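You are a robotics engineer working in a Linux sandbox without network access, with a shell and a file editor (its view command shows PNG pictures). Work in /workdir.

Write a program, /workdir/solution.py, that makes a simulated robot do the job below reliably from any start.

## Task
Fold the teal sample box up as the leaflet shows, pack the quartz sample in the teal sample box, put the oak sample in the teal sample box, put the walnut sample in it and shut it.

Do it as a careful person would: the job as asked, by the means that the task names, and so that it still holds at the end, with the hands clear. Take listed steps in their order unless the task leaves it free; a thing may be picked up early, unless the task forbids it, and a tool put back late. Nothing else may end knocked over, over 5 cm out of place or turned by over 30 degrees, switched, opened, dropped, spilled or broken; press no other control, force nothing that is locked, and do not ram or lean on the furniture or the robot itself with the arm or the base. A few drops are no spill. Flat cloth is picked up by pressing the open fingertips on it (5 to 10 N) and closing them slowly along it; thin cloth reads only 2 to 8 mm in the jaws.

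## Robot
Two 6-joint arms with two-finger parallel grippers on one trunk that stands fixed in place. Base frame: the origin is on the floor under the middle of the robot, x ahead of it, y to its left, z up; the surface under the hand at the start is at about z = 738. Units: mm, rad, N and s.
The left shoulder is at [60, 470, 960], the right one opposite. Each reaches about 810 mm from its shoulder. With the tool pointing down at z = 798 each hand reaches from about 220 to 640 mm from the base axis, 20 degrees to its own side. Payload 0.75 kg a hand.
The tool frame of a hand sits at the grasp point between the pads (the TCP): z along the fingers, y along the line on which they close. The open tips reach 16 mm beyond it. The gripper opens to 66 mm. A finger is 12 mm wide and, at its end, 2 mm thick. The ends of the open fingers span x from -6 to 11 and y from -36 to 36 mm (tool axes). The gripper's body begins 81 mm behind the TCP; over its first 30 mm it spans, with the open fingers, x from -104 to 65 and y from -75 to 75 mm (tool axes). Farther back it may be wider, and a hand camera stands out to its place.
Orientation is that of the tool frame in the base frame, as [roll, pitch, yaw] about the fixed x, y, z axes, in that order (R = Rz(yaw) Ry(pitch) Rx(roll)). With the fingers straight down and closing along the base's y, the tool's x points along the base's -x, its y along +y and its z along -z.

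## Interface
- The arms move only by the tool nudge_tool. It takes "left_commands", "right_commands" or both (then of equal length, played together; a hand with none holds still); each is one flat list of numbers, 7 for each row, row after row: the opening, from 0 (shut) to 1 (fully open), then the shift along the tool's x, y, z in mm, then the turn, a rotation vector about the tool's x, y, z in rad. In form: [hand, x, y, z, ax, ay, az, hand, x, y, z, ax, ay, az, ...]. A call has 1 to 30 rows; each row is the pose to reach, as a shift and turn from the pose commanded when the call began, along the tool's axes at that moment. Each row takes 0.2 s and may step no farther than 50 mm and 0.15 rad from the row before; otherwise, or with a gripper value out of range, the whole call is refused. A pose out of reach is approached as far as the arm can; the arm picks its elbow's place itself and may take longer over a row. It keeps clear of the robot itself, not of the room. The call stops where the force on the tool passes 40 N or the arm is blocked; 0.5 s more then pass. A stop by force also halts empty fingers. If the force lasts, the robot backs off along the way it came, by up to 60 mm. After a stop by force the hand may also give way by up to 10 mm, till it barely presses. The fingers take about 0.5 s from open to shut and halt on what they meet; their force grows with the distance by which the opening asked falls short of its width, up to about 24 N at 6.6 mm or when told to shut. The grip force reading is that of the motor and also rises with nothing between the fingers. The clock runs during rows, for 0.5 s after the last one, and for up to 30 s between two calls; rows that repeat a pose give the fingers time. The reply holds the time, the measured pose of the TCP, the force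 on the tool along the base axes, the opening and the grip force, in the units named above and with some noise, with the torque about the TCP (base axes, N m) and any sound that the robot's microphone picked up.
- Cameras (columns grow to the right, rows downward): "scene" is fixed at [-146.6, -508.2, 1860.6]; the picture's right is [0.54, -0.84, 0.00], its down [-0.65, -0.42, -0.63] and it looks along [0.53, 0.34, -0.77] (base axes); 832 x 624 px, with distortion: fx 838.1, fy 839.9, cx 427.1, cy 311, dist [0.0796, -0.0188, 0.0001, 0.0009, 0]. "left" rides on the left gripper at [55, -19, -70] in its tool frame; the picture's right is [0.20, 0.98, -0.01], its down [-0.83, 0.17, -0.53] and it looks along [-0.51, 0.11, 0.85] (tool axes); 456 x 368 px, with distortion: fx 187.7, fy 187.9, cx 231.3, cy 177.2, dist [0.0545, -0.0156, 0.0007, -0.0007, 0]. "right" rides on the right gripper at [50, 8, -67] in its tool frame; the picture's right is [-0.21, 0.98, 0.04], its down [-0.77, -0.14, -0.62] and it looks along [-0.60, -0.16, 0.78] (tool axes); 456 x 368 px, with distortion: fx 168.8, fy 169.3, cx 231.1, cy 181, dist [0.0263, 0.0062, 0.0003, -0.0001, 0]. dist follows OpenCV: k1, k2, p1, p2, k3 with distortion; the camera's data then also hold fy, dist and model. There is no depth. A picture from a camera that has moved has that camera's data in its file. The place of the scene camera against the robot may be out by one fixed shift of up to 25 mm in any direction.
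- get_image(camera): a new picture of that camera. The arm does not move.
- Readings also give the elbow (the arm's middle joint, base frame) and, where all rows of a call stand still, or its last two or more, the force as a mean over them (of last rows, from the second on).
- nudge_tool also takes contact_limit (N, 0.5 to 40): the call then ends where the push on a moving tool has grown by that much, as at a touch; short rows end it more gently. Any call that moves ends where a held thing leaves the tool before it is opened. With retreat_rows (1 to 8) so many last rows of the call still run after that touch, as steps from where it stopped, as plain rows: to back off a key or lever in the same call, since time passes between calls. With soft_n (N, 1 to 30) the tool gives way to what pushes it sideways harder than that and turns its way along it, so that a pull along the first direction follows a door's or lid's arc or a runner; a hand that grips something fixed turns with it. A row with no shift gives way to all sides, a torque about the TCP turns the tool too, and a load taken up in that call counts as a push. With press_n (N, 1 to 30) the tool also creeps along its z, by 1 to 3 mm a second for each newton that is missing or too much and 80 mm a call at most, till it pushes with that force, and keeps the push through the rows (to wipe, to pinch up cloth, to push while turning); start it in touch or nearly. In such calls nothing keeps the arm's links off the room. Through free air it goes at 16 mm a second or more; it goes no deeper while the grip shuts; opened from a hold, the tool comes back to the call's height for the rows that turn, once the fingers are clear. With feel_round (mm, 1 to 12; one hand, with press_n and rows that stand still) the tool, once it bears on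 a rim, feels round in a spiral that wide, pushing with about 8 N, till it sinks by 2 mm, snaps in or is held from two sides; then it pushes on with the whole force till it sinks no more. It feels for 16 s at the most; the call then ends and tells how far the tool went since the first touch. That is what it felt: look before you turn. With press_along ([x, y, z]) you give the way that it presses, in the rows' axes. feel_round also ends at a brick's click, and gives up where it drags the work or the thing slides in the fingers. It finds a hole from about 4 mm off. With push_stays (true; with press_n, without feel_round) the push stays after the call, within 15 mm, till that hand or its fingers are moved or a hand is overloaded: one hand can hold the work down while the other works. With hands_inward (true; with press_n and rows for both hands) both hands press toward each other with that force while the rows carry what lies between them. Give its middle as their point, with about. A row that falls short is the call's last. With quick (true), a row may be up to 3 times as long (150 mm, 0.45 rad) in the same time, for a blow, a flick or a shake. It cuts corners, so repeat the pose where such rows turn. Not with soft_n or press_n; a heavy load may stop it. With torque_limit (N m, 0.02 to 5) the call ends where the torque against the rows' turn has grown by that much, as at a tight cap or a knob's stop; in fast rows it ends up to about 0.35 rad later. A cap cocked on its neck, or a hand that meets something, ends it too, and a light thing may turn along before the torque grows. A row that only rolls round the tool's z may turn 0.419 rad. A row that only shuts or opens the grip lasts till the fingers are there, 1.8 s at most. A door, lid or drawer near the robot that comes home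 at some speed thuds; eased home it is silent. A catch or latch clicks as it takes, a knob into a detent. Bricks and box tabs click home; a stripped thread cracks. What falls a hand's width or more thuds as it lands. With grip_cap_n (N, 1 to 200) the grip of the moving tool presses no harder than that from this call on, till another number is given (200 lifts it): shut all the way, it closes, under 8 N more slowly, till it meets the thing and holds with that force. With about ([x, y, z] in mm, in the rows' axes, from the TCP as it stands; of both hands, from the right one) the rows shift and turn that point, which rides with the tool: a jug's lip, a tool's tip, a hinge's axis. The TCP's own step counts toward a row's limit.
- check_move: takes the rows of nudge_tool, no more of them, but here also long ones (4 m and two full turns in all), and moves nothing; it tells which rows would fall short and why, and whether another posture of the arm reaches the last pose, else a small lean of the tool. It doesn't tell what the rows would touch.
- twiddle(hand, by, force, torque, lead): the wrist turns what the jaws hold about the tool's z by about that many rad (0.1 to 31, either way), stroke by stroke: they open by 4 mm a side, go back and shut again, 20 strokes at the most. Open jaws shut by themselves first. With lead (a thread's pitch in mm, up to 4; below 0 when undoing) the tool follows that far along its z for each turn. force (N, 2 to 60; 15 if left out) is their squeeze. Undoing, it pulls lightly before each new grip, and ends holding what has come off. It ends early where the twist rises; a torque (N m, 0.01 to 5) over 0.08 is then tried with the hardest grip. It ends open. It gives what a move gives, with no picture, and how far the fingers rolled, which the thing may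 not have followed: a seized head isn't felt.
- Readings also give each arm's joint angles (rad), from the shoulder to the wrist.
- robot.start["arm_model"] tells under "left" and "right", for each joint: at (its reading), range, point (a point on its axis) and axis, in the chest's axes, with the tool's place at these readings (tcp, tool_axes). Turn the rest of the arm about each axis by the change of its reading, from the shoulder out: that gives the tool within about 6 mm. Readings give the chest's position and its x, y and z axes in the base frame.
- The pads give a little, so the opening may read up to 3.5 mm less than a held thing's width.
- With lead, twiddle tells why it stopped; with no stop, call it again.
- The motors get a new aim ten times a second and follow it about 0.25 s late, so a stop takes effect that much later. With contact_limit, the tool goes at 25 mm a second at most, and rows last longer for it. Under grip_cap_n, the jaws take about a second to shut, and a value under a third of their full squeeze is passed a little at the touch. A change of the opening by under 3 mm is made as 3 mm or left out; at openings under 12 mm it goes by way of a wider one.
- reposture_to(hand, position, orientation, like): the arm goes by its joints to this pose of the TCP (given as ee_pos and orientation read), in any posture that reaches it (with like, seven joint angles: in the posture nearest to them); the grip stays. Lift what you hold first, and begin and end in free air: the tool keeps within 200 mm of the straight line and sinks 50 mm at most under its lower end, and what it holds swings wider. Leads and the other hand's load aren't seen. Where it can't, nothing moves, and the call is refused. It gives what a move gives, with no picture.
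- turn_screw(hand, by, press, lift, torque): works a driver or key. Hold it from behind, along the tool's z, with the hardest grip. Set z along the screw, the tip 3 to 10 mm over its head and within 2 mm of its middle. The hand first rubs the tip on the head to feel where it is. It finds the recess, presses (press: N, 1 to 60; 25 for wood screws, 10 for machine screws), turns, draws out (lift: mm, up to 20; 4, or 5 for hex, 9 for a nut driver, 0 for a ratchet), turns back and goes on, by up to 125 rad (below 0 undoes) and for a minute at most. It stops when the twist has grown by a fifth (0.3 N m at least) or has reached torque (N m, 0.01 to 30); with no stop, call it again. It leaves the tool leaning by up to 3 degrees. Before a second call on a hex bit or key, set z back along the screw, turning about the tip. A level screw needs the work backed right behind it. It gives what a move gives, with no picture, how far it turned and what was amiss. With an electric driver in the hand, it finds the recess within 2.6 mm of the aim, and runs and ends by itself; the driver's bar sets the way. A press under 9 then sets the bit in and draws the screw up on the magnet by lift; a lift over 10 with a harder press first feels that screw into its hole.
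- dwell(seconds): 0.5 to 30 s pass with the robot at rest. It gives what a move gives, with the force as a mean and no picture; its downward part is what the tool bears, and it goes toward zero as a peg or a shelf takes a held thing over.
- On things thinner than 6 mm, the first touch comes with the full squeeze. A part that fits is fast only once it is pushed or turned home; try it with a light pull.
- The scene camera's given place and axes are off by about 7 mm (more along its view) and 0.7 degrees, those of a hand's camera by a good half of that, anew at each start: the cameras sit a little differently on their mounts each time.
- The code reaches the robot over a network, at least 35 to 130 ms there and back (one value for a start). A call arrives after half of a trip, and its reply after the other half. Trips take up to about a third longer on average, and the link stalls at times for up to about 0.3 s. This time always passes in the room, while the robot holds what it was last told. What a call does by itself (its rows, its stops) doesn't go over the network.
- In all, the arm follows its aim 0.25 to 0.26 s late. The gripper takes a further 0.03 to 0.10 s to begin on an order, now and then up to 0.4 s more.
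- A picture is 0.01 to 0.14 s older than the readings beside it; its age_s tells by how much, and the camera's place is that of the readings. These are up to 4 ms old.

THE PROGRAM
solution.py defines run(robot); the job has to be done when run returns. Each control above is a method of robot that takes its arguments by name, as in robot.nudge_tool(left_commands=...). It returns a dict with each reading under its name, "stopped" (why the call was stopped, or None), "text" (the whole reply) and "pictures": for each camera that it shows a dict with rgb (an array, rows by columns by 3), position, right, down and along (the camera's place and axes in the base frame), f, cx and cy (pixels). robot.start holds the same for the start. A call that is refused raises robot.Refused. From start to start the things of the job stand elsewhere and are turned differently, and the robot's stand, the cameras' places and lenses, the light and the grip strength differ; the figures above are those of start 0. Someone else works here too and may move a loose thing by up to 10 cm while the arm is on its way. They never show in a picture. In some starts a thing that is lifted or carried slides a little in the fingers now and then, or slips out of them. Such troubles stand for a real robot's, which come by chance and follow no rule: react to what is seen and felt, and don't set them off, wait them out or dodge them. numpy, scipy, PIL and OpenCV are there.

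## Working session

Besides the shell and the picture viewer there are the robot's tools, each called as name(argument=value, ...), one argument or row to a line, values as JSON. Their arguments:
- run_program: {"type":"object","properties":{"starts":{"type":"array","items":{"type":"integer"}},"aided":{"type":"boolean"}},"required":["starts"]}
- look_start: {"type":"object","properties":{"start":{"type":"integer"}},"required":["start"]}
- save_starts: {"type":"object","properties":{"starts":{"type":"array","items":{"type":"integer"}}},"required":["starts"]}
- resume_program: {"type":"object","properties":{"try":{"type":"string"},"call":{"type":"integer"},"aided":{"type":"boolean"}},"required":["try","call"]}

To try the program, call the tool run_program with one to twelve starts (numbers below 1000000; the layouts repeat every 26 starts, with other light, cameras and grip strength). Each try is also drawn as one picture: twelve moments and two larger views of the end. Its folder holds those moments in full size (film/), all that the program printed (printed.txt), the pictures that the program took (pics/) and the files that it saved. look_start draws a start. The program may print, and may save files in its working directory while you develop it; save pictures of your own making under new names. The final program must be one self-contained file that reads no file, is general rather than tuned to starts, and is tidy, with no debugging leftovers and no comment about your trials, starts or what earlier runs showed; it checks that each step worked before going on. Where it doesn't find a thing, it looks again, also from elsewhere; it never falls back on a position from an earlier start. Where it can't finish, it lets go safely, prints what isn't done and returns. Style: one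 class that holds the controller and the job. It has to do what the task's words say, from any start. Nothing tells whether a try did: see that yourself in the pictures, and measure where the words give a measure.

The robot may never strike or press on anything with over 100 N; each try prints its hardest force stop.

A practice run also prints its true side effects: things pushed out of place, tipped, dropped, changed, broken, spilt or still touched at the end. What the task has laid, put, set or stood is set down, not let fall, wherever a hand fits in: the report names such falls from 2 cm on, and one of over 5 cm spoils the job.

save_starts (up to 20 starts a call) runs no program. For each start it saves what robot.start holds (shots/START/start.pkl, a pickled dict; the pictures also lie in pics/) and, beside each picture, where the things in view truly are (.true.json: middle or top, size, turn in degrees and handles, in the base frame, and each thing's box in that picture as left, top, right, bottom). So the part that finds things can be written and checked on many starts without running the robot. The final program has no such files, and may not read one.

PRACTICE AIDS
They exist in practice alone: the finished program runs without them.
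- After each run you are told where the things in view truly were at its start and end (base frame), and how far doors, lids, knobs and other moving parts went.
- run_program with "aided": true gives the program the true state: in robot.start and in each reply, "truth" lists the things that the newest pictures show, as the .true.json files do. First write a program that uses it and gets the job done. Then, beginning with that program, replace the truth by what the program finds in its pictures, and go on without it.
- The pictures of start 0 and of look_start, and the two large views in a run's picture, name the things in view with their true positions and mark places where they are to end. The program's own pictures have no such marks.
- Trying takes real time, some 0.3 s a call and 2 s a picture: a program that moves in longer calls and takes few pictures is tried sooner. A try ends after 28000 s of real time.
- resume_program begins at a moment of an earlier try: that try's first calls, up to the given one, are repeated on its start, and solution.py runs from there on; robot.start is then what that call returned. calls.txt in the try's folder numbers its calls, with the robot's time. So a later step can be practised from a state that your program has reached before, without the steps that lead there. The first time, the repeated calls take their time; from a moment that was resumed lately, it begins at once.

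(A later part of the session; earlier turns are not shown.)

run_program(
  starts=[300,301,302,303,304,305,306,307,308,309,310,311],
)

```text
start 300: the program ran to its end; ended at 1378 s after 816 calls; force stops 0; side effects: none; picture: runs/102_start300/film.png
truly, at the start (base frame, mm): teal sample box middle [483.0, 48.0, 744.0], turned 4.0 degrees; quartz sample middle [368.0, -377.0, 753.0], turned 3.0 degrees; teal sample box inside top [483.0, 50.0, 746.0], turned 4.0 degrees; oak sample middle [543.0, -375.0, 753.0], turned -169.0 degrees; walnut sample middle [451.0, -249.0, 753.0], turned 21.0 degrees; teal sample box left side middle [366.0, 40.0, 744.0], turned to 0.0 degrees (shut 90.0, open 0.0); teal sample box left front ear middle [375.0, -82.0, 744.0], turned to -0.0 degrees (shut 90.0, open 0.0); teal sample box inner wall middle [496.0, -131.0, 744.0], turned to 0.0 degrees (shut 90.0, open 0.0); teal sample box left back ear middle [358.0, 161.0, 744.0], turned to 0.0 degrees (shut 90.0, open 0.0); teal sample box front wall middle [492.0, -74.0, 744.0], turned to -0.0 degrees (shut 90.0, open 0.0); teal sample box wall top middle [494.0, -103.0, 744.0], turned to -0.0 degrees (shut 90.0, open 0.0); teal sample box back wall middle [474.0, 170.0, 744.0], turned to -0.0 degrees (shut 90.0, open 0.0); teal sample box right side middle [600.0, 57.0, 744.0], turned to 0.0 degrees (shut 90.0, open 0.0); teal sample box left lid wing middle [359.0, 283.0, 744.0], turned to 0.0 degrees (shut 90.0, open 0.0); teal sample box right front ear middle [609.0, -66.0, 744.0], turned to -0.0 degrees (shut 90.0, open 0.0); teal sample box right back ear middle [591.0, 178.0, 744.0], turned to 0.0 degrees (shut 90.0, open 0.0)
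truly, at the end (base frame, mm): teal sample box wall top middle [417.0, -196.0, 795.0], turned to 88.9 degrees (shut 90.0, open 0.0); teal sample box front wall middle [417.0, -199.0, 770.0], turned to 89.4 degrees (shut 90.0, open 0.0); teal sample box lid flap middle [417.0, -188.0, 774.0], turned to 87.1 degrees (shut 90.0, open 0.0); teal sample box inner wall middle [417.0, -192.0, 770.0], turned to 90.3 degrees (shut 90.0, open 0.0); teal sample box left lid wing middle [332.0, -97.0, 775.0], turned to 89.7 degrees (shut 90.0, open 0.0); teal sample box left side middle [328.0, -100.0, 770.0], turned to 91.4 degrees (shut 90.0, open 0.0); teal sample box lid middle [419.0, -95.0, 795.0], turned to 92.6 degrees (shut 90.0, open 0.0); teal sample box right side middle [510.0, -105.0, 770.0], turned to 90.4 degrees (shut 90.0, open 0.0); teal sample box back wall middle [421.0, -5.0, 770.0], turned to 87.5 degrees (shut 90.0, open 0.0)
truly, parts that move: teal sample box left side turns from 90 (shut) to 0 (open) degrees: 0 at the start, 0 to 157.7 on the way, 91.4 at the end; teal sample box left front ear turns from 90 (shut) to 0 (open) degrees: -0 at the start, -67.3 to 168.5 on the way, 89.6 at the end; teal sample box inner wall turns from 90 (shut) to 0 (open) degrees: 0 at the start, -0.3 to 113.2 on the way, 90.3 at the end; teal sample box left back ear turns from 90 (shut) to 0 (open) degrees: 0 at the start, -67.2 to 172 on the way, 89.6 at the end; teal sample box front wall turns from 90 (shut) to 0 (open) degrees: -0 at the start, -0 to 90.5 on the way, 89.4 at the end; teal sample box wall top turns from 90 (shut) to 0 (open) degrees: -0 at the start, -0 to 97.8 on the way, 88.9 at the end; teal sample box back wall turns from 90 (shut) to 0 (open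) degrees: -0 at the start, -8.7 to 90.5 on the way, 87.5 at the end; teal sample box right side turns from 90 (shut) to 0 (open) degrees: 0 at the start, 0 to 157.7 on the way, 90.4 at the end
The box is folded, packed and shut.

start 301: the program ran to its end; ended at 1322 s after 778 calls; force stops 0; side effects: none; picture: runs/102_start301/film.png
truly, at the start (base frame, mm): teal sample box middle [322.0, 223.0, 733.0], turned 13.0 degrees; quartz sample middle [542.0, -121.0, 742.0], turned -92.0 degrees; teal sample box inside top [322.0, 225.0, 735.0], turned 13.0 degrees; oak sample middle [430.0, -104.0, 742.0], turned 55.0 degrees; walnut sample middle [334.0, -249.0, 742.0], turned 34.0 degrees; teal sample box front wall middle [349.0, 104.0, 733.0], turned to -0.0 degrees (shut 90.0, open 0.0); teal sample box right side middle [436.0, 249.0, 733.0], turned to 0.0 degrees (shut 90.0, open 0.0); teal sample box right front ear middle [463.0, 130.0, 733.0], turned to -0.0 degrees (shut 90.0, open 0.0); teal sample box wall top middle [355.0, 76.0, 733.0], turned to -0.0 degrees (shut 90.0, open 0.0); teal sample box inner wall middle [362.0, 48.0, 733.0], turned to 0.0 degrees (shut 90.0, open 0.0); teal sample box left side middle [208.0, 197.0, 733.0], turned to 0.0 degrees (shut 90.0, open 0.0); teal sample box left front ear middle [235.0, 78.0, 733.0], turned to -0.0 degrees (shut 90.0, open 0.0); teal sample box back wall middle [295.0, 343.0, 733.0], turned to -0.0 degrees (shut 90.0, open 0.0); teal sample box right back ear middle [409.0, 368.0, 733.0], turned to 0.0 degrees (shut 90.0, open 0.0); leaflet middle [681.0, 275.0, 864.0], turned -88.0 degrees; teal sample box left back ear middle [181.0, 316.0, 733.0], turned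 to 0.0 degrees (shut 90.0, open 0.0)
truly, at the end (base frame, mm): teal sample box inside top [428.0, -99.0, 735.0], turned 1.0 degrees; teal sample box wall top middle [429.0, -194.0, 784.0], turned to 92.2 degrees (shut 90.0, open 0.0); teal sample box front wall middle [429.0, -197.0, 759.0], turned to 89.5 degrees (shut 90.0, open 0.0); teal sample box lid flap middle [429.0, -186.0, 762.0], turned to 87.0 degrees (shut 90.0, open 0.0); teal sample box inner wall middle [429.0, -190.0, 759.0], turned to 87.0 degrees (shut 90.0, open 0.0); teal sample box left lid wing middle [341.0, -98.0, 764.0], turned to 90.0 degrees (shut 90.0, open 0.0); teal sample box left side middle [337.0, -101.0, 759.0], turned to 91.4 degrees (shut 90.0, open 0.0); teal sample box lid middle [428.0, -93.0, 784.0], turned to 92.7 degrees (shut 90.0, open 0.0); teal sample box left back ear middle [365.0, -8.0, 758.0], turned to 89.5 degrees (shut 90.0, open 0.0); teal sample box right side middle [519.0, -99.0, 759.0], turned to 90.6 degrees (shut 90.0, open 0.0); teal sample box back wall middle [427.0, -3.0, 759.0], turned to 87.5 degrees (shut 90.0, open 0.0)
truly, parts that move: teal sample box front wall turns from 90 (shut) to 0 (open) degrees: -0 at the start, -0 to 90.7 on the way, 89.5 at the end; teal sample box right side turns from 90 (shut) to 0 (open) degrees: 0 at the start, 0 to 156.9 on the way, 90.6 at the end; teal sample box right front ear turns from 90 (shut) to 0 (open) degrees: -0 at the start, -60.2 to 170.6 on the way, 89.6 at the end; teal sample box wall top turns from 90 (shut) to 0 (open) degrees: -0 at the start, -0 to 97.6 on the way, 92.2 at the end; teal sample box inner wall turns from 90 (shut) to 0 (open) degrees: 0 at the start, -0.3 to 112.8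 on the way, 87 at the end; teal sample box left side turns from 90 (shut) to 0 (open) degrees: 0 at the start, 0 to 157.9 on the way, 91.4 at the end; teal sample box left front ear turns from 90 (shut) to 0 (open) degrees: -0 at the start, -68.2 to 172 on the way, 89.6 at the end; teal sample box back wall turns from 90 (shut) to 0 (open) degrees: -0 at the start, -8.1 to 90.5 on the way, 87.5 at the end
The box is folded, packed and shut.

start 302: the program ran to its end; ended at 1274 s after 760 calls; force stops 0; side effects: none; picture: runs/102_start302/film.png
truly, at the start (base frame, mm): teal sample box middle [494.0, 36.0, 742.0], turned 7.0 degrees; quartz sample middle [532.0, -388.0, 751.0], turned 2.0 degrees; teal sample box inside top [494.0, 38.0, 744.0], turned 7.0 degrees; oak sample middle [587.0, -228.0, 751.0], turned -125.0 degrees; walnut sample middle [457.0, -245.0, 751.0], turned 20.0 degrees; teal sample box left back ear middle [363.0, 142.0, 742.0], turned to 0.0 degrees (shut 90.0, open 0.0); teal sample box left side middle [378.0, 21.0, 742.0], turned to 0.0 degrees (shut 90.0, open 0.0); teal sample box back wall middle [479.0, 157.0, 742.0], turned to -0.0 degrees (shut 90.0, open 0.0); teal sample box left lid wing middle [357.0, 263.0, 742.0], turned to 0.0 degrees (shut 90.0, open 0.0); teal sample box left front ear middle [394.0, -101.0, 742.0], turned to -0.0 degrees (shut 90.0, open 0.0); teal sample box lid middle [464.0, 273.0, 742.0], turned to 0.0 degrees (shut 90.0, open 0.0); teal sample box front wall middle [510.0, -85.0, 742.0], turned to -0.0 degrees (shut 90.0, open 0.0); teal sample box right back ear middle [595.0, 172.0, 742.0], turned to 0.0 degrees (shut 90.0, open 0.0); teal sample box wall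 top middle [514.0, -114.0, 742.0], turned to -0.0 degrees (shut 90.0, open 0.0); teal sample box right side middle [611.0, 51.0, 742.0], turned to 0.0 degrees (shut 90.0, open 0.0); teal sample box inner wall middle [517.0, -142.0, 742.0], turned to 0.0 degrees (shut 90.0, open 0.0)
truly, at the end (base frame, mm): teal sample box middle [420.0, -99.0, 742.0], turned 0.0 degrees; teal sample box inside top [420.0, -98.0, 744.0], turned 0.0 degrees; teal sample box wall top middle [420.0, -193.0, 793.0], turned to 92.5 degrees (shut 90.0, open 0.0); teal sample box front wall middle [420.0, -196.0, 768.0], turned to 89.5 degrees (shut 90.0, open 0.0); teal sample box lid flap middle [420.0, -185.0, 771.0], turned to 86.9 degrees (shut 90.0, open 0.0); teal sample box inner wall middle [420.0, -189.0, 768.0], turned to 86.7 degrees (shut 90.0, open 0.0); teal sample box left side middle [329.0, -100.0, 768.0], turned to 91.4 degrees (shut 90.0, open 0.0); teal sample box left lid wing middle [333.0, -96.0, 772.0], turned to 89.8 degrees (shut 90.0, open 0.0); teal sample box lid middle [420.0, -92.0, 793.0], turned to 92.8 degrees (shut 90.0, open 0.0); teal sample box left back ear middle [357.0, -7.0, 767.0], turned to 90.1 degrees (shut 90.0, open 0.0); teal sample box right lid wing middle [505.0, -95.0, 772.0], turned to 94.8 degrees (shut 90.0, open 0.0); teal sample box right side middle [511.0, -99.0, 768.0], turned to 90.6 degrees (shut 90.0, open 0.0); teal sample box back wall middle [419.0, -2.0, 768.0], turned to 87.6 degrees (shut 90.0, open 0.0)
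truly, parts that move: teal sample box left back ear turns from 90 (shut) to 0 (open) degrees: 0 at the start, -67.8 to 172 on the way, 90.1 at the end; teal sample box left side turns from 90 (shut) to 0 (open) degrees: 0 at the start, 0 to 157.8 on the way, 91.4 at the end; teal sample box back wall turns from 90 (shut) to 0 (open) degrees: -0 at the start, -7.7 to 90.6 on the way, 87.6 at the end; teal sample box left lid wing turns from 90 (shut) to 0 (open) degrees: 0 at the start, 0 to 168.2 on the way, 89.8 at the end; teal sample box left front ear turns from 90 (shut) to 0 (open) degrees: -0 at the start, -67.8 to 165.5 on the way, 89.6 at the end; teal sample box lid turns from 90 (shut) to 0 (open) degrees: 0 at the start, -1.4 to 92.8 on the way, 92.8 at the end; teal sample box front wall turns from 90 (shut) to 0 (open) degrees: -0 at the start, -0 to 90.5 on the way, 89.5 at the end; teal sample box right back ear turns from 90 (shut) to 0 (open) degrees: 0 at the start, -67.9 to 172 on the way, 89.5 at the end
put in: a finger came down on something
The box is folded, packed and shut.

start 303: the program ran to its end; ended at 1415 s after 824 calls; force stops 0; side effects: none; picture: runs/102_start303/film.png
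truly, at the start (base frame, mm): teal sample box middle [470.0, 83.0, 736.0], turned 10.0 degrees; quartz sample middle [472.0, -200.0, 745.0], turned 56.0 degrees; teal sample box inside top [470.0, 84.0, 738.0], turned 10.0 degrees; oak sample middle [360.0, -159.0, 745.0], turned 31.0 degrees; walnut sample middle [662.0, -185.0, 745.0], turned 166.0 degrees; teal sample box left side middle [355.0, 63.0, 736.0], turned to 0.0 degrees (shut 90.0, open 0.0); teal sample box left back ear middle [334.0, 183.0, 736.0], turned to 0.0 degrees (shut 90.0, open 0.0); teal sample box back wall middle [450.0, 203.0, 736.0], turned to -0.0 degrees (shut 90.0, open 0.0); teal sample box left front ear middle [376.0, -58.0, 736.0], turned to -0.0 degrees (shut 90.0, open 0.0); teal sample box left lid wing middle [324.0, 304.0, 736.0], turned to 0.0 degrees (shut 90.0, open 0.0); teal sample box front wall middle [491.0, -38.0, 736.0], turned to -0.0 degrees (shut 90.0, open 0.0); teal sample box lid middle [430.0, 319.0, 736.0], turned to 0.0 degrees (shut 90.0, open 0.0); teal sample box wall top middle [496.0, -66.0, 736.0], turned to -0.0 degrees (shut 90.0, open 0.0); teal sample box inner wall middle [501.0, -94.0, 736.0], turned to 0.0 degrees (shut 90.0, open 0.0); teal sample box right side middle [586.0, 103.0, 736.0], turned to 0.0 degrees (shut 90.0, open 0.0); teal sample box right back ear middle [565.0, 223.0, 736.0], turned to 0.0 degrees (shut 90.0, open 0.0)
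truly, at the end (base frame, mm): teal sample box wall top middle [418.0, -197.0, 787.0], turned to 94.6 degrees (shut 90.0, open 0.0); teal sample box front wall middle [418.0, -200.0, 762.0], turned to 89.5 degrees (shut 90.0, open 0.0); teal sample box lid flap middle [418.0, -188.0, 766.0], turned to 87.2 degrees (shut 90.0, open 0.0); teal sample box inner wall middle [418.0, -193.0, 761.0], turned to 84.6 degrees (shut 90.0, open 0.0); teal sample box left lid wing middle [331.0, -99.0, 767.0], turned to 90.3 degrees (shut 90.0, open 0.0); teal sample box left side middle [327.0, -103.0, 762.0], turned to 91.4 degrees (shut 90.0, open 0.0); teal sample box lid middle [418.0, -96.0, 787.0], turned to 92.4 degrees (shut 90.0, open 0.0); teal sample box right side middle [509.0, -103.0, 762.0], turned to 90.5 degrees (shut 90.0, open 0.0); teal sample box back wall middle [418.0, -5.0, 762.0], turned to 87.5 degrees (shut 90.0, open 0.0)
truly, parts that move: teal sample box left side turns from 90 (shut) to 0 (open) degrees: 0 at the start, 0 to 154.4 on the way, 91.4 at the end; teal sample box left back ear turns from 90 (shut) to 0 (open) degrees: 0 at the start, -56.5 to 170.4 on the way, 89.5 at the end; teal sample box back wall turns from 90 (shut) to 0 (open) degrees: -0 at the start, -2.8 to 90.5 on the way, 87.5 at the end; teal sample box left front ear turns from 90 (shut) to 0 (open) degrees: -0 at the start, -56.5 to 165.9 on the way, 89.6 at the end; teal sample box left lid wing turns from 90 (shut) to 0 (open) degrees: 0 at the start, 0 to 167.7 on the way, 90.3 at the end; teal sample box front wall turns from 90 (shut) to 0 (open) degrees: -0 at the start, -0 to 90.5 on the way, 89.5 at the end; teal sample box lid turns from 90 (shut) to 0 (open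) degrees: 0 at the start, -1.6 to 92.4 on the way, 92.4 at the end; teal sample box wall top turns from 90 (shut) to 0 (open) degrees: -0 at the start, -0 to 97.8 on the way, 94.6 at the end
The box is folded, packed and shut.

start 304: the program ran to its end; ended at 1209 s after 734 calls; force stops 1, the hardest at 40 N; side effects: none; picture: runs/102_start304/film.png
truly, at the start (base frame, mm): teal sample box middle [448.0, -4.0, 745.0], turned 8.0 degrees; quartz sample middle [357.0, -282.0, 754.0], turned -51.0 degrees; teal sample box inside top [448.0, -2.0, 747.0], turned 8.0 degrees; oak sample middle [478.0, -249.0, 754.0], turned -76.0 degrees; walnut sample middle [550.0, -360.0, 754.0], turned -1.0 degrees; teal sample box left back ear middle [315.0, 100.0, 745.0], turned to 0.0 degrees (shut 90.0, open 0.0); teal sample box left side middle [332.0, -20.0, 745.0], turned to 0.0 degrees (shut 90.0, open 0.0); teal sample box back wall middle [431.0, 117.0, 745.0], turned to -0.0 degrees (shut 90.0, open 0.0); teal sample box left lid wing middle [308.0, 221.0, 745.0], turned to 0.0 degrees (shut 90.0, open 0.0); teal sample box lid middle [415.0, 233.0, 745.0], turned to 0.0 degrees (shut 90.0, open 0.0); teal sample box left front ear middle [349.0, -142.0, 745.0], turned to -0.0 degrees (shut 90.0, open 0.0); teal sample box front wall middle [465.0, -125.0, 745.0], turned to -0.0 degrees (shut 90.0, open 0.0); teal sample box right back ear middle [547.0, 133.0, 745.0], turned to 0.0 degrees (shut 90.0, open 0.0); teal sample box right side middle [564.0, 12.0, 745.0], turned to 0.0 degrees (shut 90.0, open 0.0); teal sample box inner wall middle [473.0, -182.0, 745.0], turned to 0.0 degrees (shut 90.0, open 0.0); teal sample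 box wall top middle [469.0, -154.0, 745.0], turned to -0.0 degrees (shut 90.0, open 0.0)
truly, at the end (base frame, mm): teal sample box middle [419.0, -110.0, 745.0], turned 0.0 degrees; teal sample box inside top [419.0, -108.0, 747.0], turned 0.0 degrees; teal sample box wall top middle [419.0, -204.0, 796.0], turned to 92.6 degrees (shut 90.0, open 0.0); teal sample box lid flap middle [419.0, -195.0, 777.0], turned to 87.6 degrees (shut 90.0, open 0.0); teal sample box front wall middle [419.0, -207.0, 771.0], turned to 89.5 degrees (shut 90.0, open 0.0); teal sample box inner wall middle [419.0, -200.0, 771.0], turned to 86.6 degrees (shut 90.0, open 0.0); teal sample box left lid wing middle [332.0, -107.0, 777.0], turned to 89.8 degrees (shut 90.0, open 0.0); teal sample box left side middle [328.0, -110.0, 771.0], turned to 91.4 degrees (shut 90.0, open 0.0); teal sample box lid middle [419.0, -103.0, 797.0], turned to 92.0 degrees (shut 90.0, open 0.0); teal sample box left back ear middle [356.0, -17.0, 770.0], turned to 89.5 degrees (shut 90.0, open 0.0); teal sample box right side middle [510.0, -110.0, 771.0], turned to 90.6 degrees (shut 90.0, open 0.0); teal sample box back wall middle [419.0, -12.0, 771.0], turned to 87.5 degrees (shut 90.0, open 0.0)
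truly, parts that move: teal sample box left back ear turns from 90 (shut) to 0 (open) degrees: 0 at the start, -68.4 to 170.2 on the way, 89.5 at the end; teal sample box left side turns from 90 (shut) to 0 (open) degrees: 0 at the start, 0 to 158 on the way, 91.4 at the end; teal sample box back wall turns from 90 (shut) to 0 (open) degrees: -0 at the start, -7.2 to 90.5 on the way, 87.5 at the end; teal sample box left lid wing turns from 90 (shut) to 0 (open) degrees: 0 at the start, 0 to 163.2 on the way, 89.8 at the end; teal sample box lid turns from 90 (shut) to 0 (open) degrees: 0 at the start, -0.5 to 92 on the way, 92 at the end; teal sample box left front ear turns from 90 (shut) to 0 (open) degrees: -0 at the start, -68.5 to 165.9 on the way, 89.6 at the end; teal sample box front wall turns from 90 (shut) to 0 (open) degrees: -0 at the start, -0 to 90.5 on the way, 89.5 at the end; teal sample box right back ear turns from 90 (shut) to 0 (open) degrees: 0 at the start, -66.9 to 172 on the way, 89.5 at the end
drag: stopped in row 8 (left hand): the force on the tool passed its limit at 40 N (the readings are from after the stop); the commanded pose is now the measured one
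The box is folded, packed and shut.

start 305: the program ran to its end; ended at 1267 s after 760 calls; force stops 0; side effects: none; picture: runs/102_start305/film.png
truly, at the start (base frame, mm): teal sample box middle [343.0, -111.0, 746.0], turned 15.0 degrees; quartz sample middle [636.0, -258.0, 754.0], turned -159.0 degrees; teal sample box inside top [343.0, -110.0, 747.0], turned 15.0 degrees; oak sample middle [300.0, -374.0, 754.0], turned 161.0 degrees; walnut sample middle [529.0, -487.0, 754.0], turned 27.0 degrees; teal sample box back wall middle [312.0, 7.0, 746.0], turned to -0.0 degrees (shut 90.0, open 0.0); teal sample box left back ear middle [199.0, -23.0, 746.0], turned to 0.0 degrees (shut 90.0, open 0.0); teal sample box lid middle [282.0, 120.0, 746.0], turned to 0.0 degrees (shut 90.0, open 0.0); teal sample box left side middle [230.0, -141.0, 746.0], turned to 0.0 degrees (shut 90.0, open 0.0); teal sample box right back ear middle [425.0, 36.0, 746.0], turned to 0.0 degrees (shut 90.0, open 0.0); teal sample box left lid wing middle [178.0, 96.0, 746.0], turned to 0.0 degrees (shut 90.0, open 0.0); teal sample box right side middle [457.0, -82.0, 746.0], turned to 0.0 degrees (shut 90.0, open 0.0); teal sample box right lid wing middle [385.0, 151.0, 746.0], turned to 0.0 degrees (shut 90.0, open 0.0); teal sample box front wall middle [374.0, -230.0, 746.0], turned to -0.0 degrees (shut 90.0, open 0.0); teal sample box inner wall middle [389.0, -285.0, 746.0], turned to 0.0 degrees (shut 90.0, open 0.0); teal sample box lid flap middle [254.0, 229.0, 746.0], turned to 0.0 degrees (shut 90.0, open 0.0)
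truly, at the end (base frame, mm): teal sample box inside top [417.0, -98.0, 747.0], turned 1.0 degrees; teal sample box wall top middle [418.0, -193.0, 797.0], turned to 86.6 degrees (shut 90.0, open 0.0); teal sample box front wall middle [418.0, -196.0, 771.0], turned to 89.5 degrees (shut 90.0, open 0.0); teal sample box lid flap middle [418.0, -185.0, 775.0], turned to 87.2 degrees (shut 90.0, open 0.0); teal sample box inner wall middle [418.0, -189.0, 772.0], turned to 92.6 degrees (shut 90.0, open 0.0); teal sample box left lid wing middle [330.0, -96.0, 776.0], turned to 90.6 degrees (shut 90.0, open 0.0); teal sample box left side middle [326.0, -100.0, 771.0], turned to 91.4 degrees (shut 90.0, open 0.0); teal sample box lid middle [417.0, -92.0, 796.0], turned to 92.5 degrees (shut 90.0, open 0.0); teal sample box right side middle [508.0, -98.0, 771.0], turned to 90.9 degrees (shut 90.0, open 0.0); teal sample box back wall middle [416.0, -2.0, 771.0], turned to 87.5 degrees (shut 90.0, open 0.0)
truly, parts that move: teal sample box back wall turns from 90 (shut) to 0 (open) degrees: -0 at the start, -5.8 to 90.5 on the way, 87.5 at the end; teal sample box left back ear turns from 90 (shut) to 0 (open) degrees: 0 at the start, -69.3 to 166.5 on the way, 89.5 at the end; teal sample box lid turns from 90 (shut) to 0 (open) degrees: 0 at the start, -2.1 to 92.5 on the way, 92.5 at the end; teal sample box left side turns from 90 (shut) to 0 (open) degrees: 0 at the start, 0 to 158.2 on the way, 91.4 at the end; teal sample box right back ear turns from 90 (shut) to 0 (open) degrees: 0 at the start, -68 to 172 on the way, 89.5 at the end; teal sample box left lid wing turns from 90 (shut) to 0 (open) degrees: 0 at the start, 0 to 167.1 on the way, 90.6 at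 the end; teal sample box right side turns from 90 (shut) to 0 (open) degrees: 0 at the start, 0 to 157.7 on the way, 90.9 at the end; teal sample box right lid wing turns from 90 (shut) to 0 (open) degrees: 0 at the start, 0 to 170.3 on the way, 95.7 at the end
put in: no hold on the oak sample
The box is folded, packed and shut.

start 306: the program ran to its end; ended at 1235 s after 706 calls; force stops 0; side effects: none; picture: runs/102_start306/film.png
truly, at the start (base frame, mm): teal sample box middle [380.0, 5.0, 747.0], turned 16.0 degrees; quartz sample middle [295.0, -410.0, 755.0], turned -82.0 degrees; teal sample box inside top [379.0, 6.0, 748.0], turned 16.0 degrees; oak sample middle [551.0, -380.0, 755.0], turned 59.0 degrees; walnut sample middle [499.0, -276.0, 755.0], turned -106.0 degrees; teal sample box left side middle [267.0, -27.0, 747.0], turned to 0.0 degrees (shut 90.0, open 0.0); teal sample box front wall middle [413.0, -113.0, 747.0], turned to -0.0 degrees (shut 90.0, open 0.0); teal sample box back wall middle [347.0, 122.0, 747.0], turned to -0.0 degrees (shut 90.0, open 0.0); teal sample box right side middle [493.0, 37.0, 747.0], turned to 0.0 degrees (shut 90.0, open 0.0); teal sample box left back ear middle [234.0, 90.0, 747.0], turned to 0.0 degrees (shut 90.0, open 0.0); teal sample box left front ear middle [301.0, -145.0, 747.0], turned to -0.0 degrees (shut 90.0, open 0.0); teal sample box wall top middle [421.0, -141.0, 747.0], turned to -0.0 degrees (shut 90.0, open 0.0); teal sample box inner wall middle [429.0, -168.0, 747.0], turned to -0.0 degrees (shut 90.0, open 0.0); teal sample box right back ear middle [459.0, 154.0, 747.0], turned to 0.0 degrees (shut 90.0, open 0.0); teal sample box right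 front ear middle [526.0, -81.0, 747.0], turned to -0.0 degrees (shut 90.0, open 0.0); teal sample box lid middle [315.0, 235.0, 747.0], turned to -0.0 degrees (shut 90.0, open 0.0)
truly, at the end (base frame, mm): teal sample box inside top [427.0, -101.0, 748.0], turned 0.0 degrees; teal sample box wall top middle [428.0, -196.0, 797.0], turned to 92.9 degrees (shut 90.0, open 0.0); teal sample box front wall middle [428.0, -200.0, 772.0], turned to 89.5 degrees (shut 90.0, open 0.0); teal sample box inner wall middle [428.0, -192.0, 772.0], turned to 86.3 degrees (shut 90.0, open 0.0); teal sample box lid flap middle [428.0, -188.0, 774.0], turned to 86.4 degrees (shut 90.0, open 0.0); teal sample box left side middle [336.0, -103.0, 772.0], turned to 91.4 degrees (shut 90.0, open 0.0); teal sample box left lid wing middle [340.0, -99.0, 776.0], turned to 90.0 degrees (shut 90.0, open 0.0); teal sample box lid middle [427.0, -96.0, 796.0], turned to 93.3 degrees (shut 90.0, open 0.0); teal sample box right side middle [518.0, -102.0, 772.0], turned to 90.5 degrees (shut 90.0, open 0.0); teal sample box back wall middle [426.0, -5.0, 772.0], turned to 87.6 degrees (shut 90.0, open 0.0)
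truly, parts that move: teal sample box left side turns from 90 (shut) to 0 (open) degrees: 0 at the start, 0 to 158.6 on the way, 91.4 at the end; teal sample box front wall turns from 90 (shut) to 0 (open) degrees: -0 at the start, -0 to 90.6 on the way, 89.5 at the end; teal sample box back wall turns from 90 (shut) to 0 (open) degrees: -0 at the start, -7 to 90.5 on the way, 87.6 at the end; teal sample box right side turns from 90 (shut) to 0 (open) degrees: 0 at the start, 0 to 157.6 on the way, 90.5 at the end; teal sample box left back ear turns from 90 (shut) to 0 (open) degrees: 0 at the start, -70.3 to 171.8 on the way, 89.9 at the end; teal sample box left front ear turns from 90 (shut) to 0 (open) degrees: -0 at the start, -70.4 to 165.8 on the way, 89.6 at the end; teal sample box wall top turns from 90 (shut) to 0 (open) degrees: -0 at the start, -0 to 97.9 on the way, 92.9 at the end; teal sample box inner wall turns from 90 (shut) to 0 (open) degrees: -0 at the start, -0.3 to 111.7 on the way, 86.3 at the end
The box is folded, packed and shut.

start 307: the program ran to its end; ended at 1282 s after 781 calls; force stops 0; side effects: none; picture: runs/102_start307/film.png
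truly, at the start (base frame, mm): teal sample box middle [501.0, 18.0, 746.0], turned -1.0 degrees; quartz sample middle [572.0, -258.0, 754.0], turned 20.0 degrees; teal sample box inside top [501.0, 19.0, 747.0], turned -1.0 degrees; oak sample middle [403.0, -232.0, 754.0], turned -174.0 degrees; walnut sample middle [474.0, -400.0, 754.0], turned -151.0 degrees; teal sample box left side middle [384.0, 20.0, 746.0], turned to 0.0 degrees (shut 90.0, open 0.0); teal sample box left back ear middle [387.0, 141.0, 746.0], turned to 0.0 degrees (shut 90.0, open 0.0); teal sample box left front ear middle [382.0, -103.0, 746.0], turned to -0.0 degrees (shut 90.0, open 0.0); teal sample box inner wall middle [498.0, -162.0, 746.0], turned to 0.0 degrees (shut 90.0, open 0.0); teal sample box back wall middle [504.0, 140.0, 746.0], turned to -0.0 degrees (shut 90.0, open 0.0); teal sample box wall top middle [499.0, -134.0, 746.0], turned to -0.0 degrees (shut 90.0, open 0.0); teal sample box front wall middle [499.0, -105.0, 746.0], turned to -0.0 degrees (shut 90.0, open 0.0); teal sample box left lid wing middle [398.0, 262.0, 746.0], turned to 0.0 degrees (shut 90.0, open 0.0); teal sample box lid middle [505.0, 257.0, 746.0], turned to 0.0 degrees (shut 90.0, open 0.0); teal sample box right side middle [619.0, 16.0, 746.0], turned to 0.0 degrees (shut 90.0, open 0.0); teal sample box right back ear middle [620.0, 137.0, 746.0], turned to 0.0 degrees (shut 90.0, open 0.0)
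truly, at the end (base frame, mm): teal sample box middle [423.0, -99.0, 746.0], turned 1.0 degrees; teal sample box inside top [423.0, -98.0, 747.0], turned 1.0 degrees; teal sample box wall top middle [424.0, -193.0, 797.0], turned to 90.8 degrees (shut 90.0, open 0.0); teal sample box front wall middle [424.0, -196.0, 771.0], turned to 89.4 degrees (shut 90.0, open 0.0); teal sample box lid flap middle [424.0, -185.0, 776.0], turned to 87.3 degrees (shut 90.0, open 0.0); teal sample box inner wall middle [424.0, -189.0, 772.0], turned to 88.4 degrees (shut 90.0, open 0.0); teal sample box left lid wing middle [335.0, -97.0, 777.0], turned to 89.7 degrees (shut 90.0, open 0.0); teal sample box left side middle [332.0, -100.0, 771.0], turned to 91.4 degrees (shut 90.0, open 0.0); teal sample box lid middle [422.0, -92.0, 797.0], turned to 92.3 degrees (shut 90.0, open 0.0); teal sample box right side middle [514.0, -98.0, 771.0], turned to 90.6 degrees (shut 90.0, open 0.0); teal sample box back wall middle [421.0, -2.0, 771.0], turned to 87.5 degrees (shut 90.0, open 0.0)
truly, parts that move: teal sample box left side turns from 90 (shut) to 0 (open) degrees: 0 at the start, 0 to 157.9 on the way, 91.4 at the end; teal sample box left back ear turns from 90 (shut) to 0 (open) degrees: 0 at the start, -68.1 to 172 on the way, 89.5 at the end; teal sample box left front ear turns from 90 (shut) to 0 (open) degrees: -0 at the start, -68.1 to 172 on the way, 89.6 at the end; teal sample box inner wall turns from 90 (shut) to 0 (open) degrees: 0 at the start, -0.3 to 112.2 on the way, 88.4 at the end; teal sample box back wall turns from 90 (shut) to 0 (open) degrees: -0 at the start, -6.5 to 90.5 on the way, 87.5 at the end; teal sample box wall top turns from 90 (shut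) to 0 (open) degrees: -0 at the start, -0 to 98 on the way, 90.8 at the end; teal sample box front wall turns from 90 (shut) to 0 (open) degrees: -0 at the start, -0 to 90.6 on the way, 89.4 at the end; teal sample box left lid wing turns from 90 (shut) to 0 (open) degrees: 0 at the start, 0 to 168.4 on the way, 89.7 at the end
put in: no hold on the walnut sample
The box is folded, packed and shut.

start 308: the program ran to its end; ended at 1194 s after 720 calls; force stops 1, the hardest at 40 N; side effects: none; picture: runs/102_start308/film.png
truly, at the start (base frame, mm): teal sample box middle [416.0, 58.0, 744.0], turned -4.0 degrees; quartz sample middle [339.0, -228.0, 752.0], turned -141.0 degrees; teal sample box inside top [417.0, 60.0, 745.0], turned -4.0 degrees; oak sample middle [338.0, -345.0, 752.0], turned 101.0 degrees; walnut sample middle [443.0, -193.0, 752.0], turned 168.0 degrees; teal sample box left side middle [300.0, 66.0, 744.0], turned to 0.0 degrees (shut 90.0, open 0.0); teal sample box left back ear middle [307.0, 187.0, 744.0], turned to 0.0 degrees (shut 90.0, open 0.0); teal sample box left front ear middle [292.0, -57.0, 744.0], turned to -0.0 degrees (shut 90.0, open 0.0); teal sample box back wall middle [424.0, 180.0, 744.0], turned to -0.0 degrees (shut 90.0, open 0.0); teal sample box front wall middle [409.0, -64.0, 744.0], turned to -0.0 degrees (shut 90.0, open 0.0); teal sample box wall top middle [407.0, -93.0, 744.0], turned to -0.0 degrees (shut 90.0, open 0.0); teal sample box right side middle [533.0, 51.0, 744.0], turned to 0.0 degrees (shut 90.0, open 0.0); teal sample box inner wall middle [405.0, -121.0, 744.0], turned to 0.0 degrees (shut 90.0, open 0.0); teal sample box right back ear middle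 [541.0, 172.0, 744.0], turned to 0.0 degrees (shut 90.0, open 0.0); teal sample box right front ear middle [525.0, -71.0, 744.0], turned to -0.0 degrees (shut 90.0, open 0.0); teal sample box left lid wing middle [325.0, 307.0, 744.0], turned to 0.0 degrees (shut 90.0, open 0.0)
truly, at the end (base frame, mm): teal sample box inside top [417.0, -95.0, 745.0], turned 0.0 degrees; teal sample box wall top middle [416.0, -190.0, 795.0], turned to 86.6 degrees (shut 90.0, open 0.0); teal sample box front wall middle [416.0, -193.0, 770.0], turned to 89.5 degrees (shut 90.0, open 0.0); teal sample box lid flap middle [416.0, -182.0, 774.0], turned to 87.2 degrees (shut 90.0, open 0.0); teal sample box inner wall middle [416.0, -186.0, 770.0], turned to 92.6 degrees (shut 90.0, open 0.0); teal sample box left lid wing middle [330.0, -92.0, 775.0], turned to 89.8 degrees (shut 90.0, open 0.0); teal sample box left side middle [326.0, -96.0, 770.0], turned to 91.4 degrees (shut 90.0, open 0.0); teal sample box lid middle [417.0, -89.0, 795.0], turned to 92.5 degrees (shut 90.0, open 0.0); teal sample box right side middle [508.0, -97.0, 770.0], turned to 90.6 degrees (shut 90.0, open 0.0); teal sample box back wall middle [418.0, 1.0, 770.0], turned to 87.5 degrees (shut 90.0, open 0.0)
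truly, parts that move: teal sample box left side turns from 90 (shut) to 0 (open) degrees: 0 at the start, 0 to 158.1 on the way, 91.4 at the end; teal sample box left back ear turns from 90 (shut) to 0 (open) degrees: 0 at the start, -68.9 to 168 on the way, 89.5 at the end; teal sample box left front ear turns from 90 (shut) to 0 (open) degrees: -0 at the start, -68.9 to 166.8 on the way, 89.6 at the end; teal sample box back wall turns from 90 (shut) to 0 (open) degrees: -0 at the start, -7.2 to 90.5 on the way, 87.5 at the end; teal sample box front wall turns from 90 (shut) to 0 (open) degrees: -0 at the start, -0 to 90.5 on the way, 89.5 at the end; teal sample box wall top turns from 90 (shut) to 0 (open) degrees: -0 at the start, -0 to 97.7 on the way, 86.6 at the end; teal sample box right side turns from 90 (shut) to 0 (open) degrees: 0 at the start, 0 to 157 on the way, 90.6 at the end; teal sample box inner wall turns from 90 (shut) to 0 (open) degrees: 0 at the start, -0.4 to 112.7 on the way, 92.6 at the end
drag: stopped in row 8 (left hand): the force on the tool passed its limit at 40 N (the readings are from after the stop); the commanded pose is now the measured one
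The box is folded, packed and shut.

start 309: the program ran to its end; ended at 1233 s after 742 calls; force stops 0; side effects: none; picture: runs/102_start309/film.png
truly, at the start (base frame, mm): teal sample box middle [448.0, 38.0, 747.0], turned 11.0 degrees; quartz sample middle [577.0, -329.0, 755.0], turned 86.0 degrees; teal sample box inside top [447.0, 40.0, 748.0], turned 11.0 degrees; oak sample middle [552.0, -217.0, 755.0], turned -170.0 degrees; walnut sample middle [403.0, -356.0, 755.0], turned -151.0 degrees; teal sample box left side middle [333.0, 17.0, 747.0], turned to 0.0 degrees (shut 90.0, open 0.0); teal sample box left back ear middle [310.0, 136.0, 747.0], turned to 0.0 degrees (shut 90.0, open 0.0); teal sample box back wall middle [425.0, 158.0, 747.0], turned to -0.0 degrees (shut 90.0, open 0.0); teal sample box left front ear middle [355.0, -104.0, 747.0], turned to -0.0 degrees (shut 90.0, open 0.0); teal sample box left lid wing middle [297.0, 257.0, 747.0], turned to 0.0 degrees (shut 90.0, open 0.0); teal sample box front wall middle [470.0, -82.0, 747.0], turned to -0.0 degrees (shut 90.0, open 0.0); teal sample box lid middle [403.0, 273.0, 747.0], turned to 0.0 degrees (shut 90.0, open 0.0); teal sample box wall top middle [476.0, -110.0, 747.0], turned to -0.0 degrees (shut 90.0, open 0.0); teal sample box inner wall middle [481.0, -138.0, 747.0], turned to 0.0 degrees (shut 90.0, open 0.0); teal sample box right side middle [563.0, 60.0, 747.0], turned to 0.0 degrees (shut 90.0, open 0.0); teal sample box right back ear middle [540.0, 180.0, 747.0], turned to 0.0 degrees (shut 90.0, open 0.0)
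truly, at the end (base frame, mm): teal sample box wall top middle [425.0, -196.0, 797.0], turned to 93.2 degrees (shut 90.0, open 0.0); teal sample box front wall middle [425.0, -200.0, 772.0], turned to 89.5 degrees (shut 90.0, open 0.0); teal sample box lid flap middle [425.0, -188.0, 777.0], turned to 87.2 degrees (shut 90.0, open 0.0); teal sample box inner wall middle [425.0, -193.0, 772.0], turned to 86.0 degrees (shut 90.0, open 0.0); teal sample box left lid wing middle [339.0, -98.0, 778.0], turned to 89.9 degrees (shut 90.0, open 0.0); teal sample box left side middle [336.0, -101.0, 772.0], turned to 91.4 degrees (shut 90.0, open 0.0); teal sample box lid middle [427.0, -96.0, 798.0], turned to 92.4 degrees (shut 90.0, open 0.0); teal sample box right side middle [518.0, -104.0, 772.0], turned to 90.8 degrees (shut 90.0, open 0.0); teal sample box back wall middle [428.0, -5.0, 772.0], turned to 87.5 degrees (shut 90.0, open 0.0)
truly, parts that move: teal sample box left side turns from 90 (shut) to 0 (open) degrees: 0 at the start, 0 to 158 on the way, 91.4 at the end; teal sample box left back ear turns from 90 (shut) to 0 (open) degrees: 0 at the start, -68.4 to 171.9 on the way, 89.8 at the end; teal sample box back wall turns from 90 (shut) to 0 (open) degrees: -0 at the start, -6 to 90.6 on the way, 87.5 at the end; teal sample box left front ear turns from 90 (shut) to 0 (open) degrees: -0 at the start, -68.4 to 170.2 on the way, 89.6 at the end; teal sample box left lid wing turns from 90 (shut) to 0 (open) degrees: 0 at the start, 0 to 168.8 on the way, 89.9 at the end; teal sample box front wall turns from 90 (shut) to 0 (open) degrees: -0 at the start, -0 to 90.5 on the way, 89.5 at the end; teal sample box lid turns from 90 (shut) to 0 (open)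 degrees: 0 at the start, -0.9 to 92.4 on the way, 92.4 at the end; teal sample box wall top turns from 90 (shut) to 0 (open) degrees: -0 at the start, -0 to 97.4 on the way, 93.2 at the end
The box is folded, packed and shut.

start 310: the program ran to its end; ended at 1387 s after 834 calls; force stops 0; side effects: none; picture: runs/102_start310/film.png
truly, at the start (base frame, mm): teal sample box middle [470.0, 239.0, 733.0], turned 32.0 degrees; quartz sample middle [536.0, -40.0, 742.0], turned -118.0 degrees; teal sample box inside top [469.0, 240.0, 735.0], turned 32.0 degrees; oak sample middle [379.0, -46.0, 742.0], turned -31.0 degrees; walnut sample middle [598.0, -129.0, 742.0], turned 114.0 degrees; teal sample box left back ear middle [306.0, 279.0, 733.0], turned to 0.0 degrees (shut 90.0, open 0.0); teal sample box left side middle [370.0, 176.0, 733.0], turned to 0.0 degrees (shut 90.0, open 0.0); teal sample box back wall middle [404.0, 342.0, 733.0], turned to -0.0 degrees (shut 90.0, open 0.0); teal sample box left lid wing middle [249.0, 387.0, 733.0], turned to 0.0 degrees (shut 90.0, open 0.0); teal sample box lid middle [342.0, 441.0, 733.0], turned to 0.0 degrees (shut 90.0, open 0.0); teal sample box left front ear middle [436.0, 73.0, 733.0], turned to -0.0 degrees (shut 90.0, open 0.0); teal sample box right back ear middle [503.0, 404.0, 733.0], turned to 0.0 degrees (shut 90.0, open 0.0); teal sample box right side middle [569.0, 301.0, 733.0], turned to 0.0 degrees (shut 90.0, open 0.0); teal sample box front wall middle [535.0, 135.0, 733.0], turned to -0.0 degrees (shut 90.0, open 0.0); teal sample box wall top middle [550.0, 111.0, 733.0], turned to -0.0 degrees (shut 90.0, open 0.0); teal sample box right lid wing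 middle [431.0, 501.0, 733.0], turned to 0.0 degrees (shut 90.0, open 0.0)
truly, at the end (base frame, mm): teal sample box inside top [430.0, -98.0, 735.0], turned 1.0 degrees; teal sample box wall top middle [431.0, -193.0, 784.0], turned to 91.5 degrees (shut 90.0, open 0.0); teal sample box front wall middle [431.0, -196.0, 759.0], turned to 89.5 degrees (shut 90.0, open 0.0); teal sample box inner wall middle [431.0, -189.0, 759.0], turned to 87.7 degrees (shut 90.0, open 0.0); teal sample box lid flap middle [431.0, -185.0, 760.0], turned to 86.5 degrees (shut 90.0, open 0.0); teal sample box left side middle [339.0, -101.0, 759.0], turned to 91.4 degrees (shut 90.0, open 0.0); teal sample box left lid wing middle [343.0, -97.0, 763.0], turned to 90.0 degrees (shut 90.0, open 0.0); teal sample box lid middle [430.0, -92.0, 783.0], turned to 93.2 degrees (shut 90.0, open 0.0); teal sample box right side middle [521.0, -98.0, 759.0], turned to 91.2 degrees (shut 90.0, open 0.0); teal sample box back wall middle [428.0, -2.0, 759.0], turned to 87.6 degrees (shut 90.0, open 0.0)
truly, parts that move: teal sample box left back ear turns from 90 (shut) to 0 (open) degrees: 0 at the start, -68.3 to 165.8 on the way, 89.5 at the end; teal sample box left side turns from 90 (shut) to 0 (open) degrees: 0 at the start, 0 to 158 on the way, 91.4 at the end; teal sample box back wall turns from 90 (shut) to 0 (open) degrees: -0 at the start, -8.3 to 90.5 on the way, 87.6 at the end; teal sample box left lid wing turns from 90 (shut) to 0 (open) degrees: 0 at the start, 0 to 170.8 on the way, 90 at the end; teal sample box lid turns from 90 (shut) to 0 (open) degrees: 0 at the start, -3.4 to 93.2 on the way, 93.2 at the end; teal sample box left front ear turns from 90 (shut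) to 0 (open) degrees: -0 at the start, -68.4 to 170.2 on the way, 89.6 at the end; teal sample box right back ear turns from 90 (shut) to 0 (open) degrees: 0 at the start, -65.3 to 172 on the way, 89.5 at the end; teal sample box right side turns from 90 (shut) to 0 (open) degrees: 0 at the start, 0 to 157 on the way, 91.2 at the end
put in: no hold on the walnut sample
The box is folded, packed and shut.

start 311: the program ran to its end; ended at 1341 s after 784 calls; force stops 0; side effects: none; picture: runs/102_start311/film.png
truly, at the start (base frame, mm): teal sample box middle [440.0, 156.0, 735.0], turned -18.0 degrees; quartz sample middle [384.0, -132.0, 743.0], turned 164.0 degrees; teal sample box inside top [440.0, 158.0, 736.0], turned -18.0 degrees; oak sample middle [527.0, -258.0, 743.0], turned 161.0 degrees; walnut sample middle [363.0, -217.0, 743.0], turned -45.0 degrees; teal sample box inner wall middle [383.0, -14.0, 735.0], turned to 0.0 degrees (shut 90.0, open 0.0); teal sample box left front ear middle [290.0, 77.0, 735.0], turned to -0.0 degrees (shut 90.0, open 0.0); teal sample box left side middle [329.0, 193.0, 735.0], turned to 0.0 degrees (shut 90.0, open 0.0); teal sample box front wall middle [401.0, 40.0, 735.0], turned to -0.0 degrees (shut 90.0, open 0.0); teal sample box wall top middle [392.0, 13.0, 735.0], turned to -0.0 degrees (shut 90.0, open 0.0); teal sample box right front ear middle [512.0, 3.0, 735.0], turned to -0.0 degrees (shut 90.0, open 0.0); teal sample box left back ear middle [367.0, 309.0, 735.0], turned to 0.0 degrees (shut 90.0, open 0.0); teal sample box back wall middle [478.0, 272.0, 735.0], turned to -0.0 degrees (shut 90.0, open 0.0); teal sample box right side middle [551.0, 119.0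, 735.0], turned to 0.0 degrees (shut 90.0, open 0.0); teal sample box right back ear middle [589.0, 235.0, 735.0], turned to 0.0 degrees (shut 90.0, open 0.0); teal sample box left lid wing middle [415.0, 420.0, 735.0], turned to 0.0 degrees (shut 90.0, open 0.0)
truly, at the end (base frame, mm): teal sample box middle [419.0, -103.0, 735.0], turned 0.0 degrees; teal sample box wall top middle [418.0, -197.0, 786.0], turned to 88.5 degrees (shut 90.0, open 0.0); teal sample box front wall middle [418.0, -200.0, 760.0], turned to 89.4 degrees (shut 90.0, open 0.0); teal sample box lid flap middle [418.0, -188.0, 764.0], turned to 87.1 degrees (shut 90.0, open 0.0); teal sample box inner wall middle [418.0, -193.0, 761.0], turned to 90.7 degrees (shut 90.0, open 0.0); teal sample box left lid wing middle [332.0, -99.0, 766.0], turned to 90.2 degrees (shut 90.0, open 0.0); teal sample box left side middle [328.0, -102.0, 760.0], turned to 91.4 degrees (shut 90.0, open 0.0); teal sample box lid middle [419.0, -96.0, 786.0], turned to 92.5 degrees (shut 90.0, open 0.0); teal sample box right side middle [510.0, -104.0, 760.0], turned to 90.5 degrees (shut 90.0, open 0.0); teal sample box back wall middle [420.0, -5.0, 760.0], turned to 87.5 degrees (shut 90.0, open 0.0)
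truly, parts that move: teal sample box inner wall turns from 90 (shut) to 0 (open) degrees: 0 at the start, -1.6 to 110.6 on the way, 90.7 at the end; teal sample box left front ear turns from 90 (shut) to 0 (open) degrees: -0 at the start, -67 to 168.4 on the way, 89.6 at the end; teal sample box left side turns from 90 (shut) to 0 (open) degrees: 0 at the start, 0 to 157.6 on the way, 91.4 at the end; teal sample box front wall turns from 90 (shut) to 0 (open) degrees: -0 at the start, -0 to 90.5 on the way, 89.4 at the end; teal sample box wall top turns from 90 (shut) to 0 (open) degrees: -0 at the start, -0 to 98.2 on the way, 88.5 at the end; teal sample box right front ear turns from 90 (shut) to 0 (open) degrees: -0 at the start, -62.4 to 170.6 on the way, 89.6 at the end; teal sample box left back ear turns from 90 (shut) to 0 (open) degrees: 0 at the start, -66.9 to 170.8 on the way, 89.5 at the end; teal sample box back wall turns from 90 (shut) to 0 (open) degrees: -0 at the start, -3.9 to 90.5 on the way, 87.5 at the end
The box is folded, packed and shut.
```

```bash
cd /workdir && ls runs/102_start300 runs/102_start300/film && ls runs/102_start300/pics | tail -30 && cat runs/102_start300/printed.txt | tail -5; tail -60 runs/102_start300/calls.txt | cut -c1-120
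```

```text
runs/102_start300:
calls.txt
film
film.png
pics
printed.txt
solution.py

runs/102_start300/film:
00_0s.png
01_67s.png
02_167s.png
03_286s.png
04_428s.png
05_548s.png
06_790s.png
07_979s.png
08_1160s.png
09_1212s.png
10_1300s.png
11_1378s.png
790_right.json
790_right.png
791_scene.json
791_scene.png
794_right.json
794_right.png
801_right.json
801_right.png
806_right.json
806_right.png
809_left.json
809_left.png
810_right.json
810_right.png
814_left.json
814_left.png
815_right.json
815_right.png
816_scene.json
816_scene.png
855_left.json
855_left.png
856_right.json
856_right.png
860_left.json
860_left.png
861_right.json
861_right.png
862_scene.json
862_scene.png
The box is folded, packed and shut.
757 1279.5 s nudge_tool
758 1280.7 s nudge_tool
759 1282.3 s nudge_tool
760 1283.3 s nudge_tool
761 1283.4 s get_image
762 1290.2 s nudge_tool
763 1292.5 s nudge_tool
764 1292.5 s get_image
765 1292.6 s get_image
766 1297.7 s nudge_tool
767 1298.5 s reposture_to
768 1299.2 s reposture_to
769 1299.3 s get_image
770 1299.4 s get_image
771 1299.5 s get_image
772 1306.4 s nudge_tool
773 1307.6 s nudge_tool
774 1308.4 s nudge_tool
775 1309.8 s nudge_tool
776 1312.9 s nudge_tool
777 1315.5 s nudge_tool
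778 1317.1 s nudge_tool
779 1318.7 s nudge_tool
780 1320.1 s nudge_tool
781 1323.5 s nudge_tool
782 1324.7 s nudge_tool
783 1326.3 s nudge_tool
784 1327.5 s nudge_tool
785 1329.5 s nudge_tool
786 1331.9 s nudge_tool
787 1334.2 s nudge_tool
788 1337.0 s nudge_tool
789 1338.9 s nudge_tool
790 1340.3 s nudge_tool
791 1342.1 s nudge_tool
792 1343.7 s nudge_tool
793 1344.9 s nudge_tool
794 1345.9 s nudge_tool
795 1346.9 s nudge_tool
796 1348.3 s nudge_tool
797 1349.5 s nudge_tool
798 1350.9 s nudge_tool
799 1353.7 s nudge_tool
800 1355.0 s nudge_tool
801 1357.0 s nudge_tool
802 1359.5 s nudge_tool
803 1360.5 s nudge_tool
804 1361.5 s nudge_tool
805 1362.5 s nudge_tool
806 1363.8 s nudge_tool
807 1365.8 s nudge_tool
808 1370.5 s nudge_tool
809 1370.5 s get_image
810 1370.7 s get_image
811 1375.7 s nudge_tool
812 1376.5 s reposture_to
813 1377.3 s reposture_to
814 1377.4 s get_image
815 1377.5 s get_image
816 1377.5 s get_image
```

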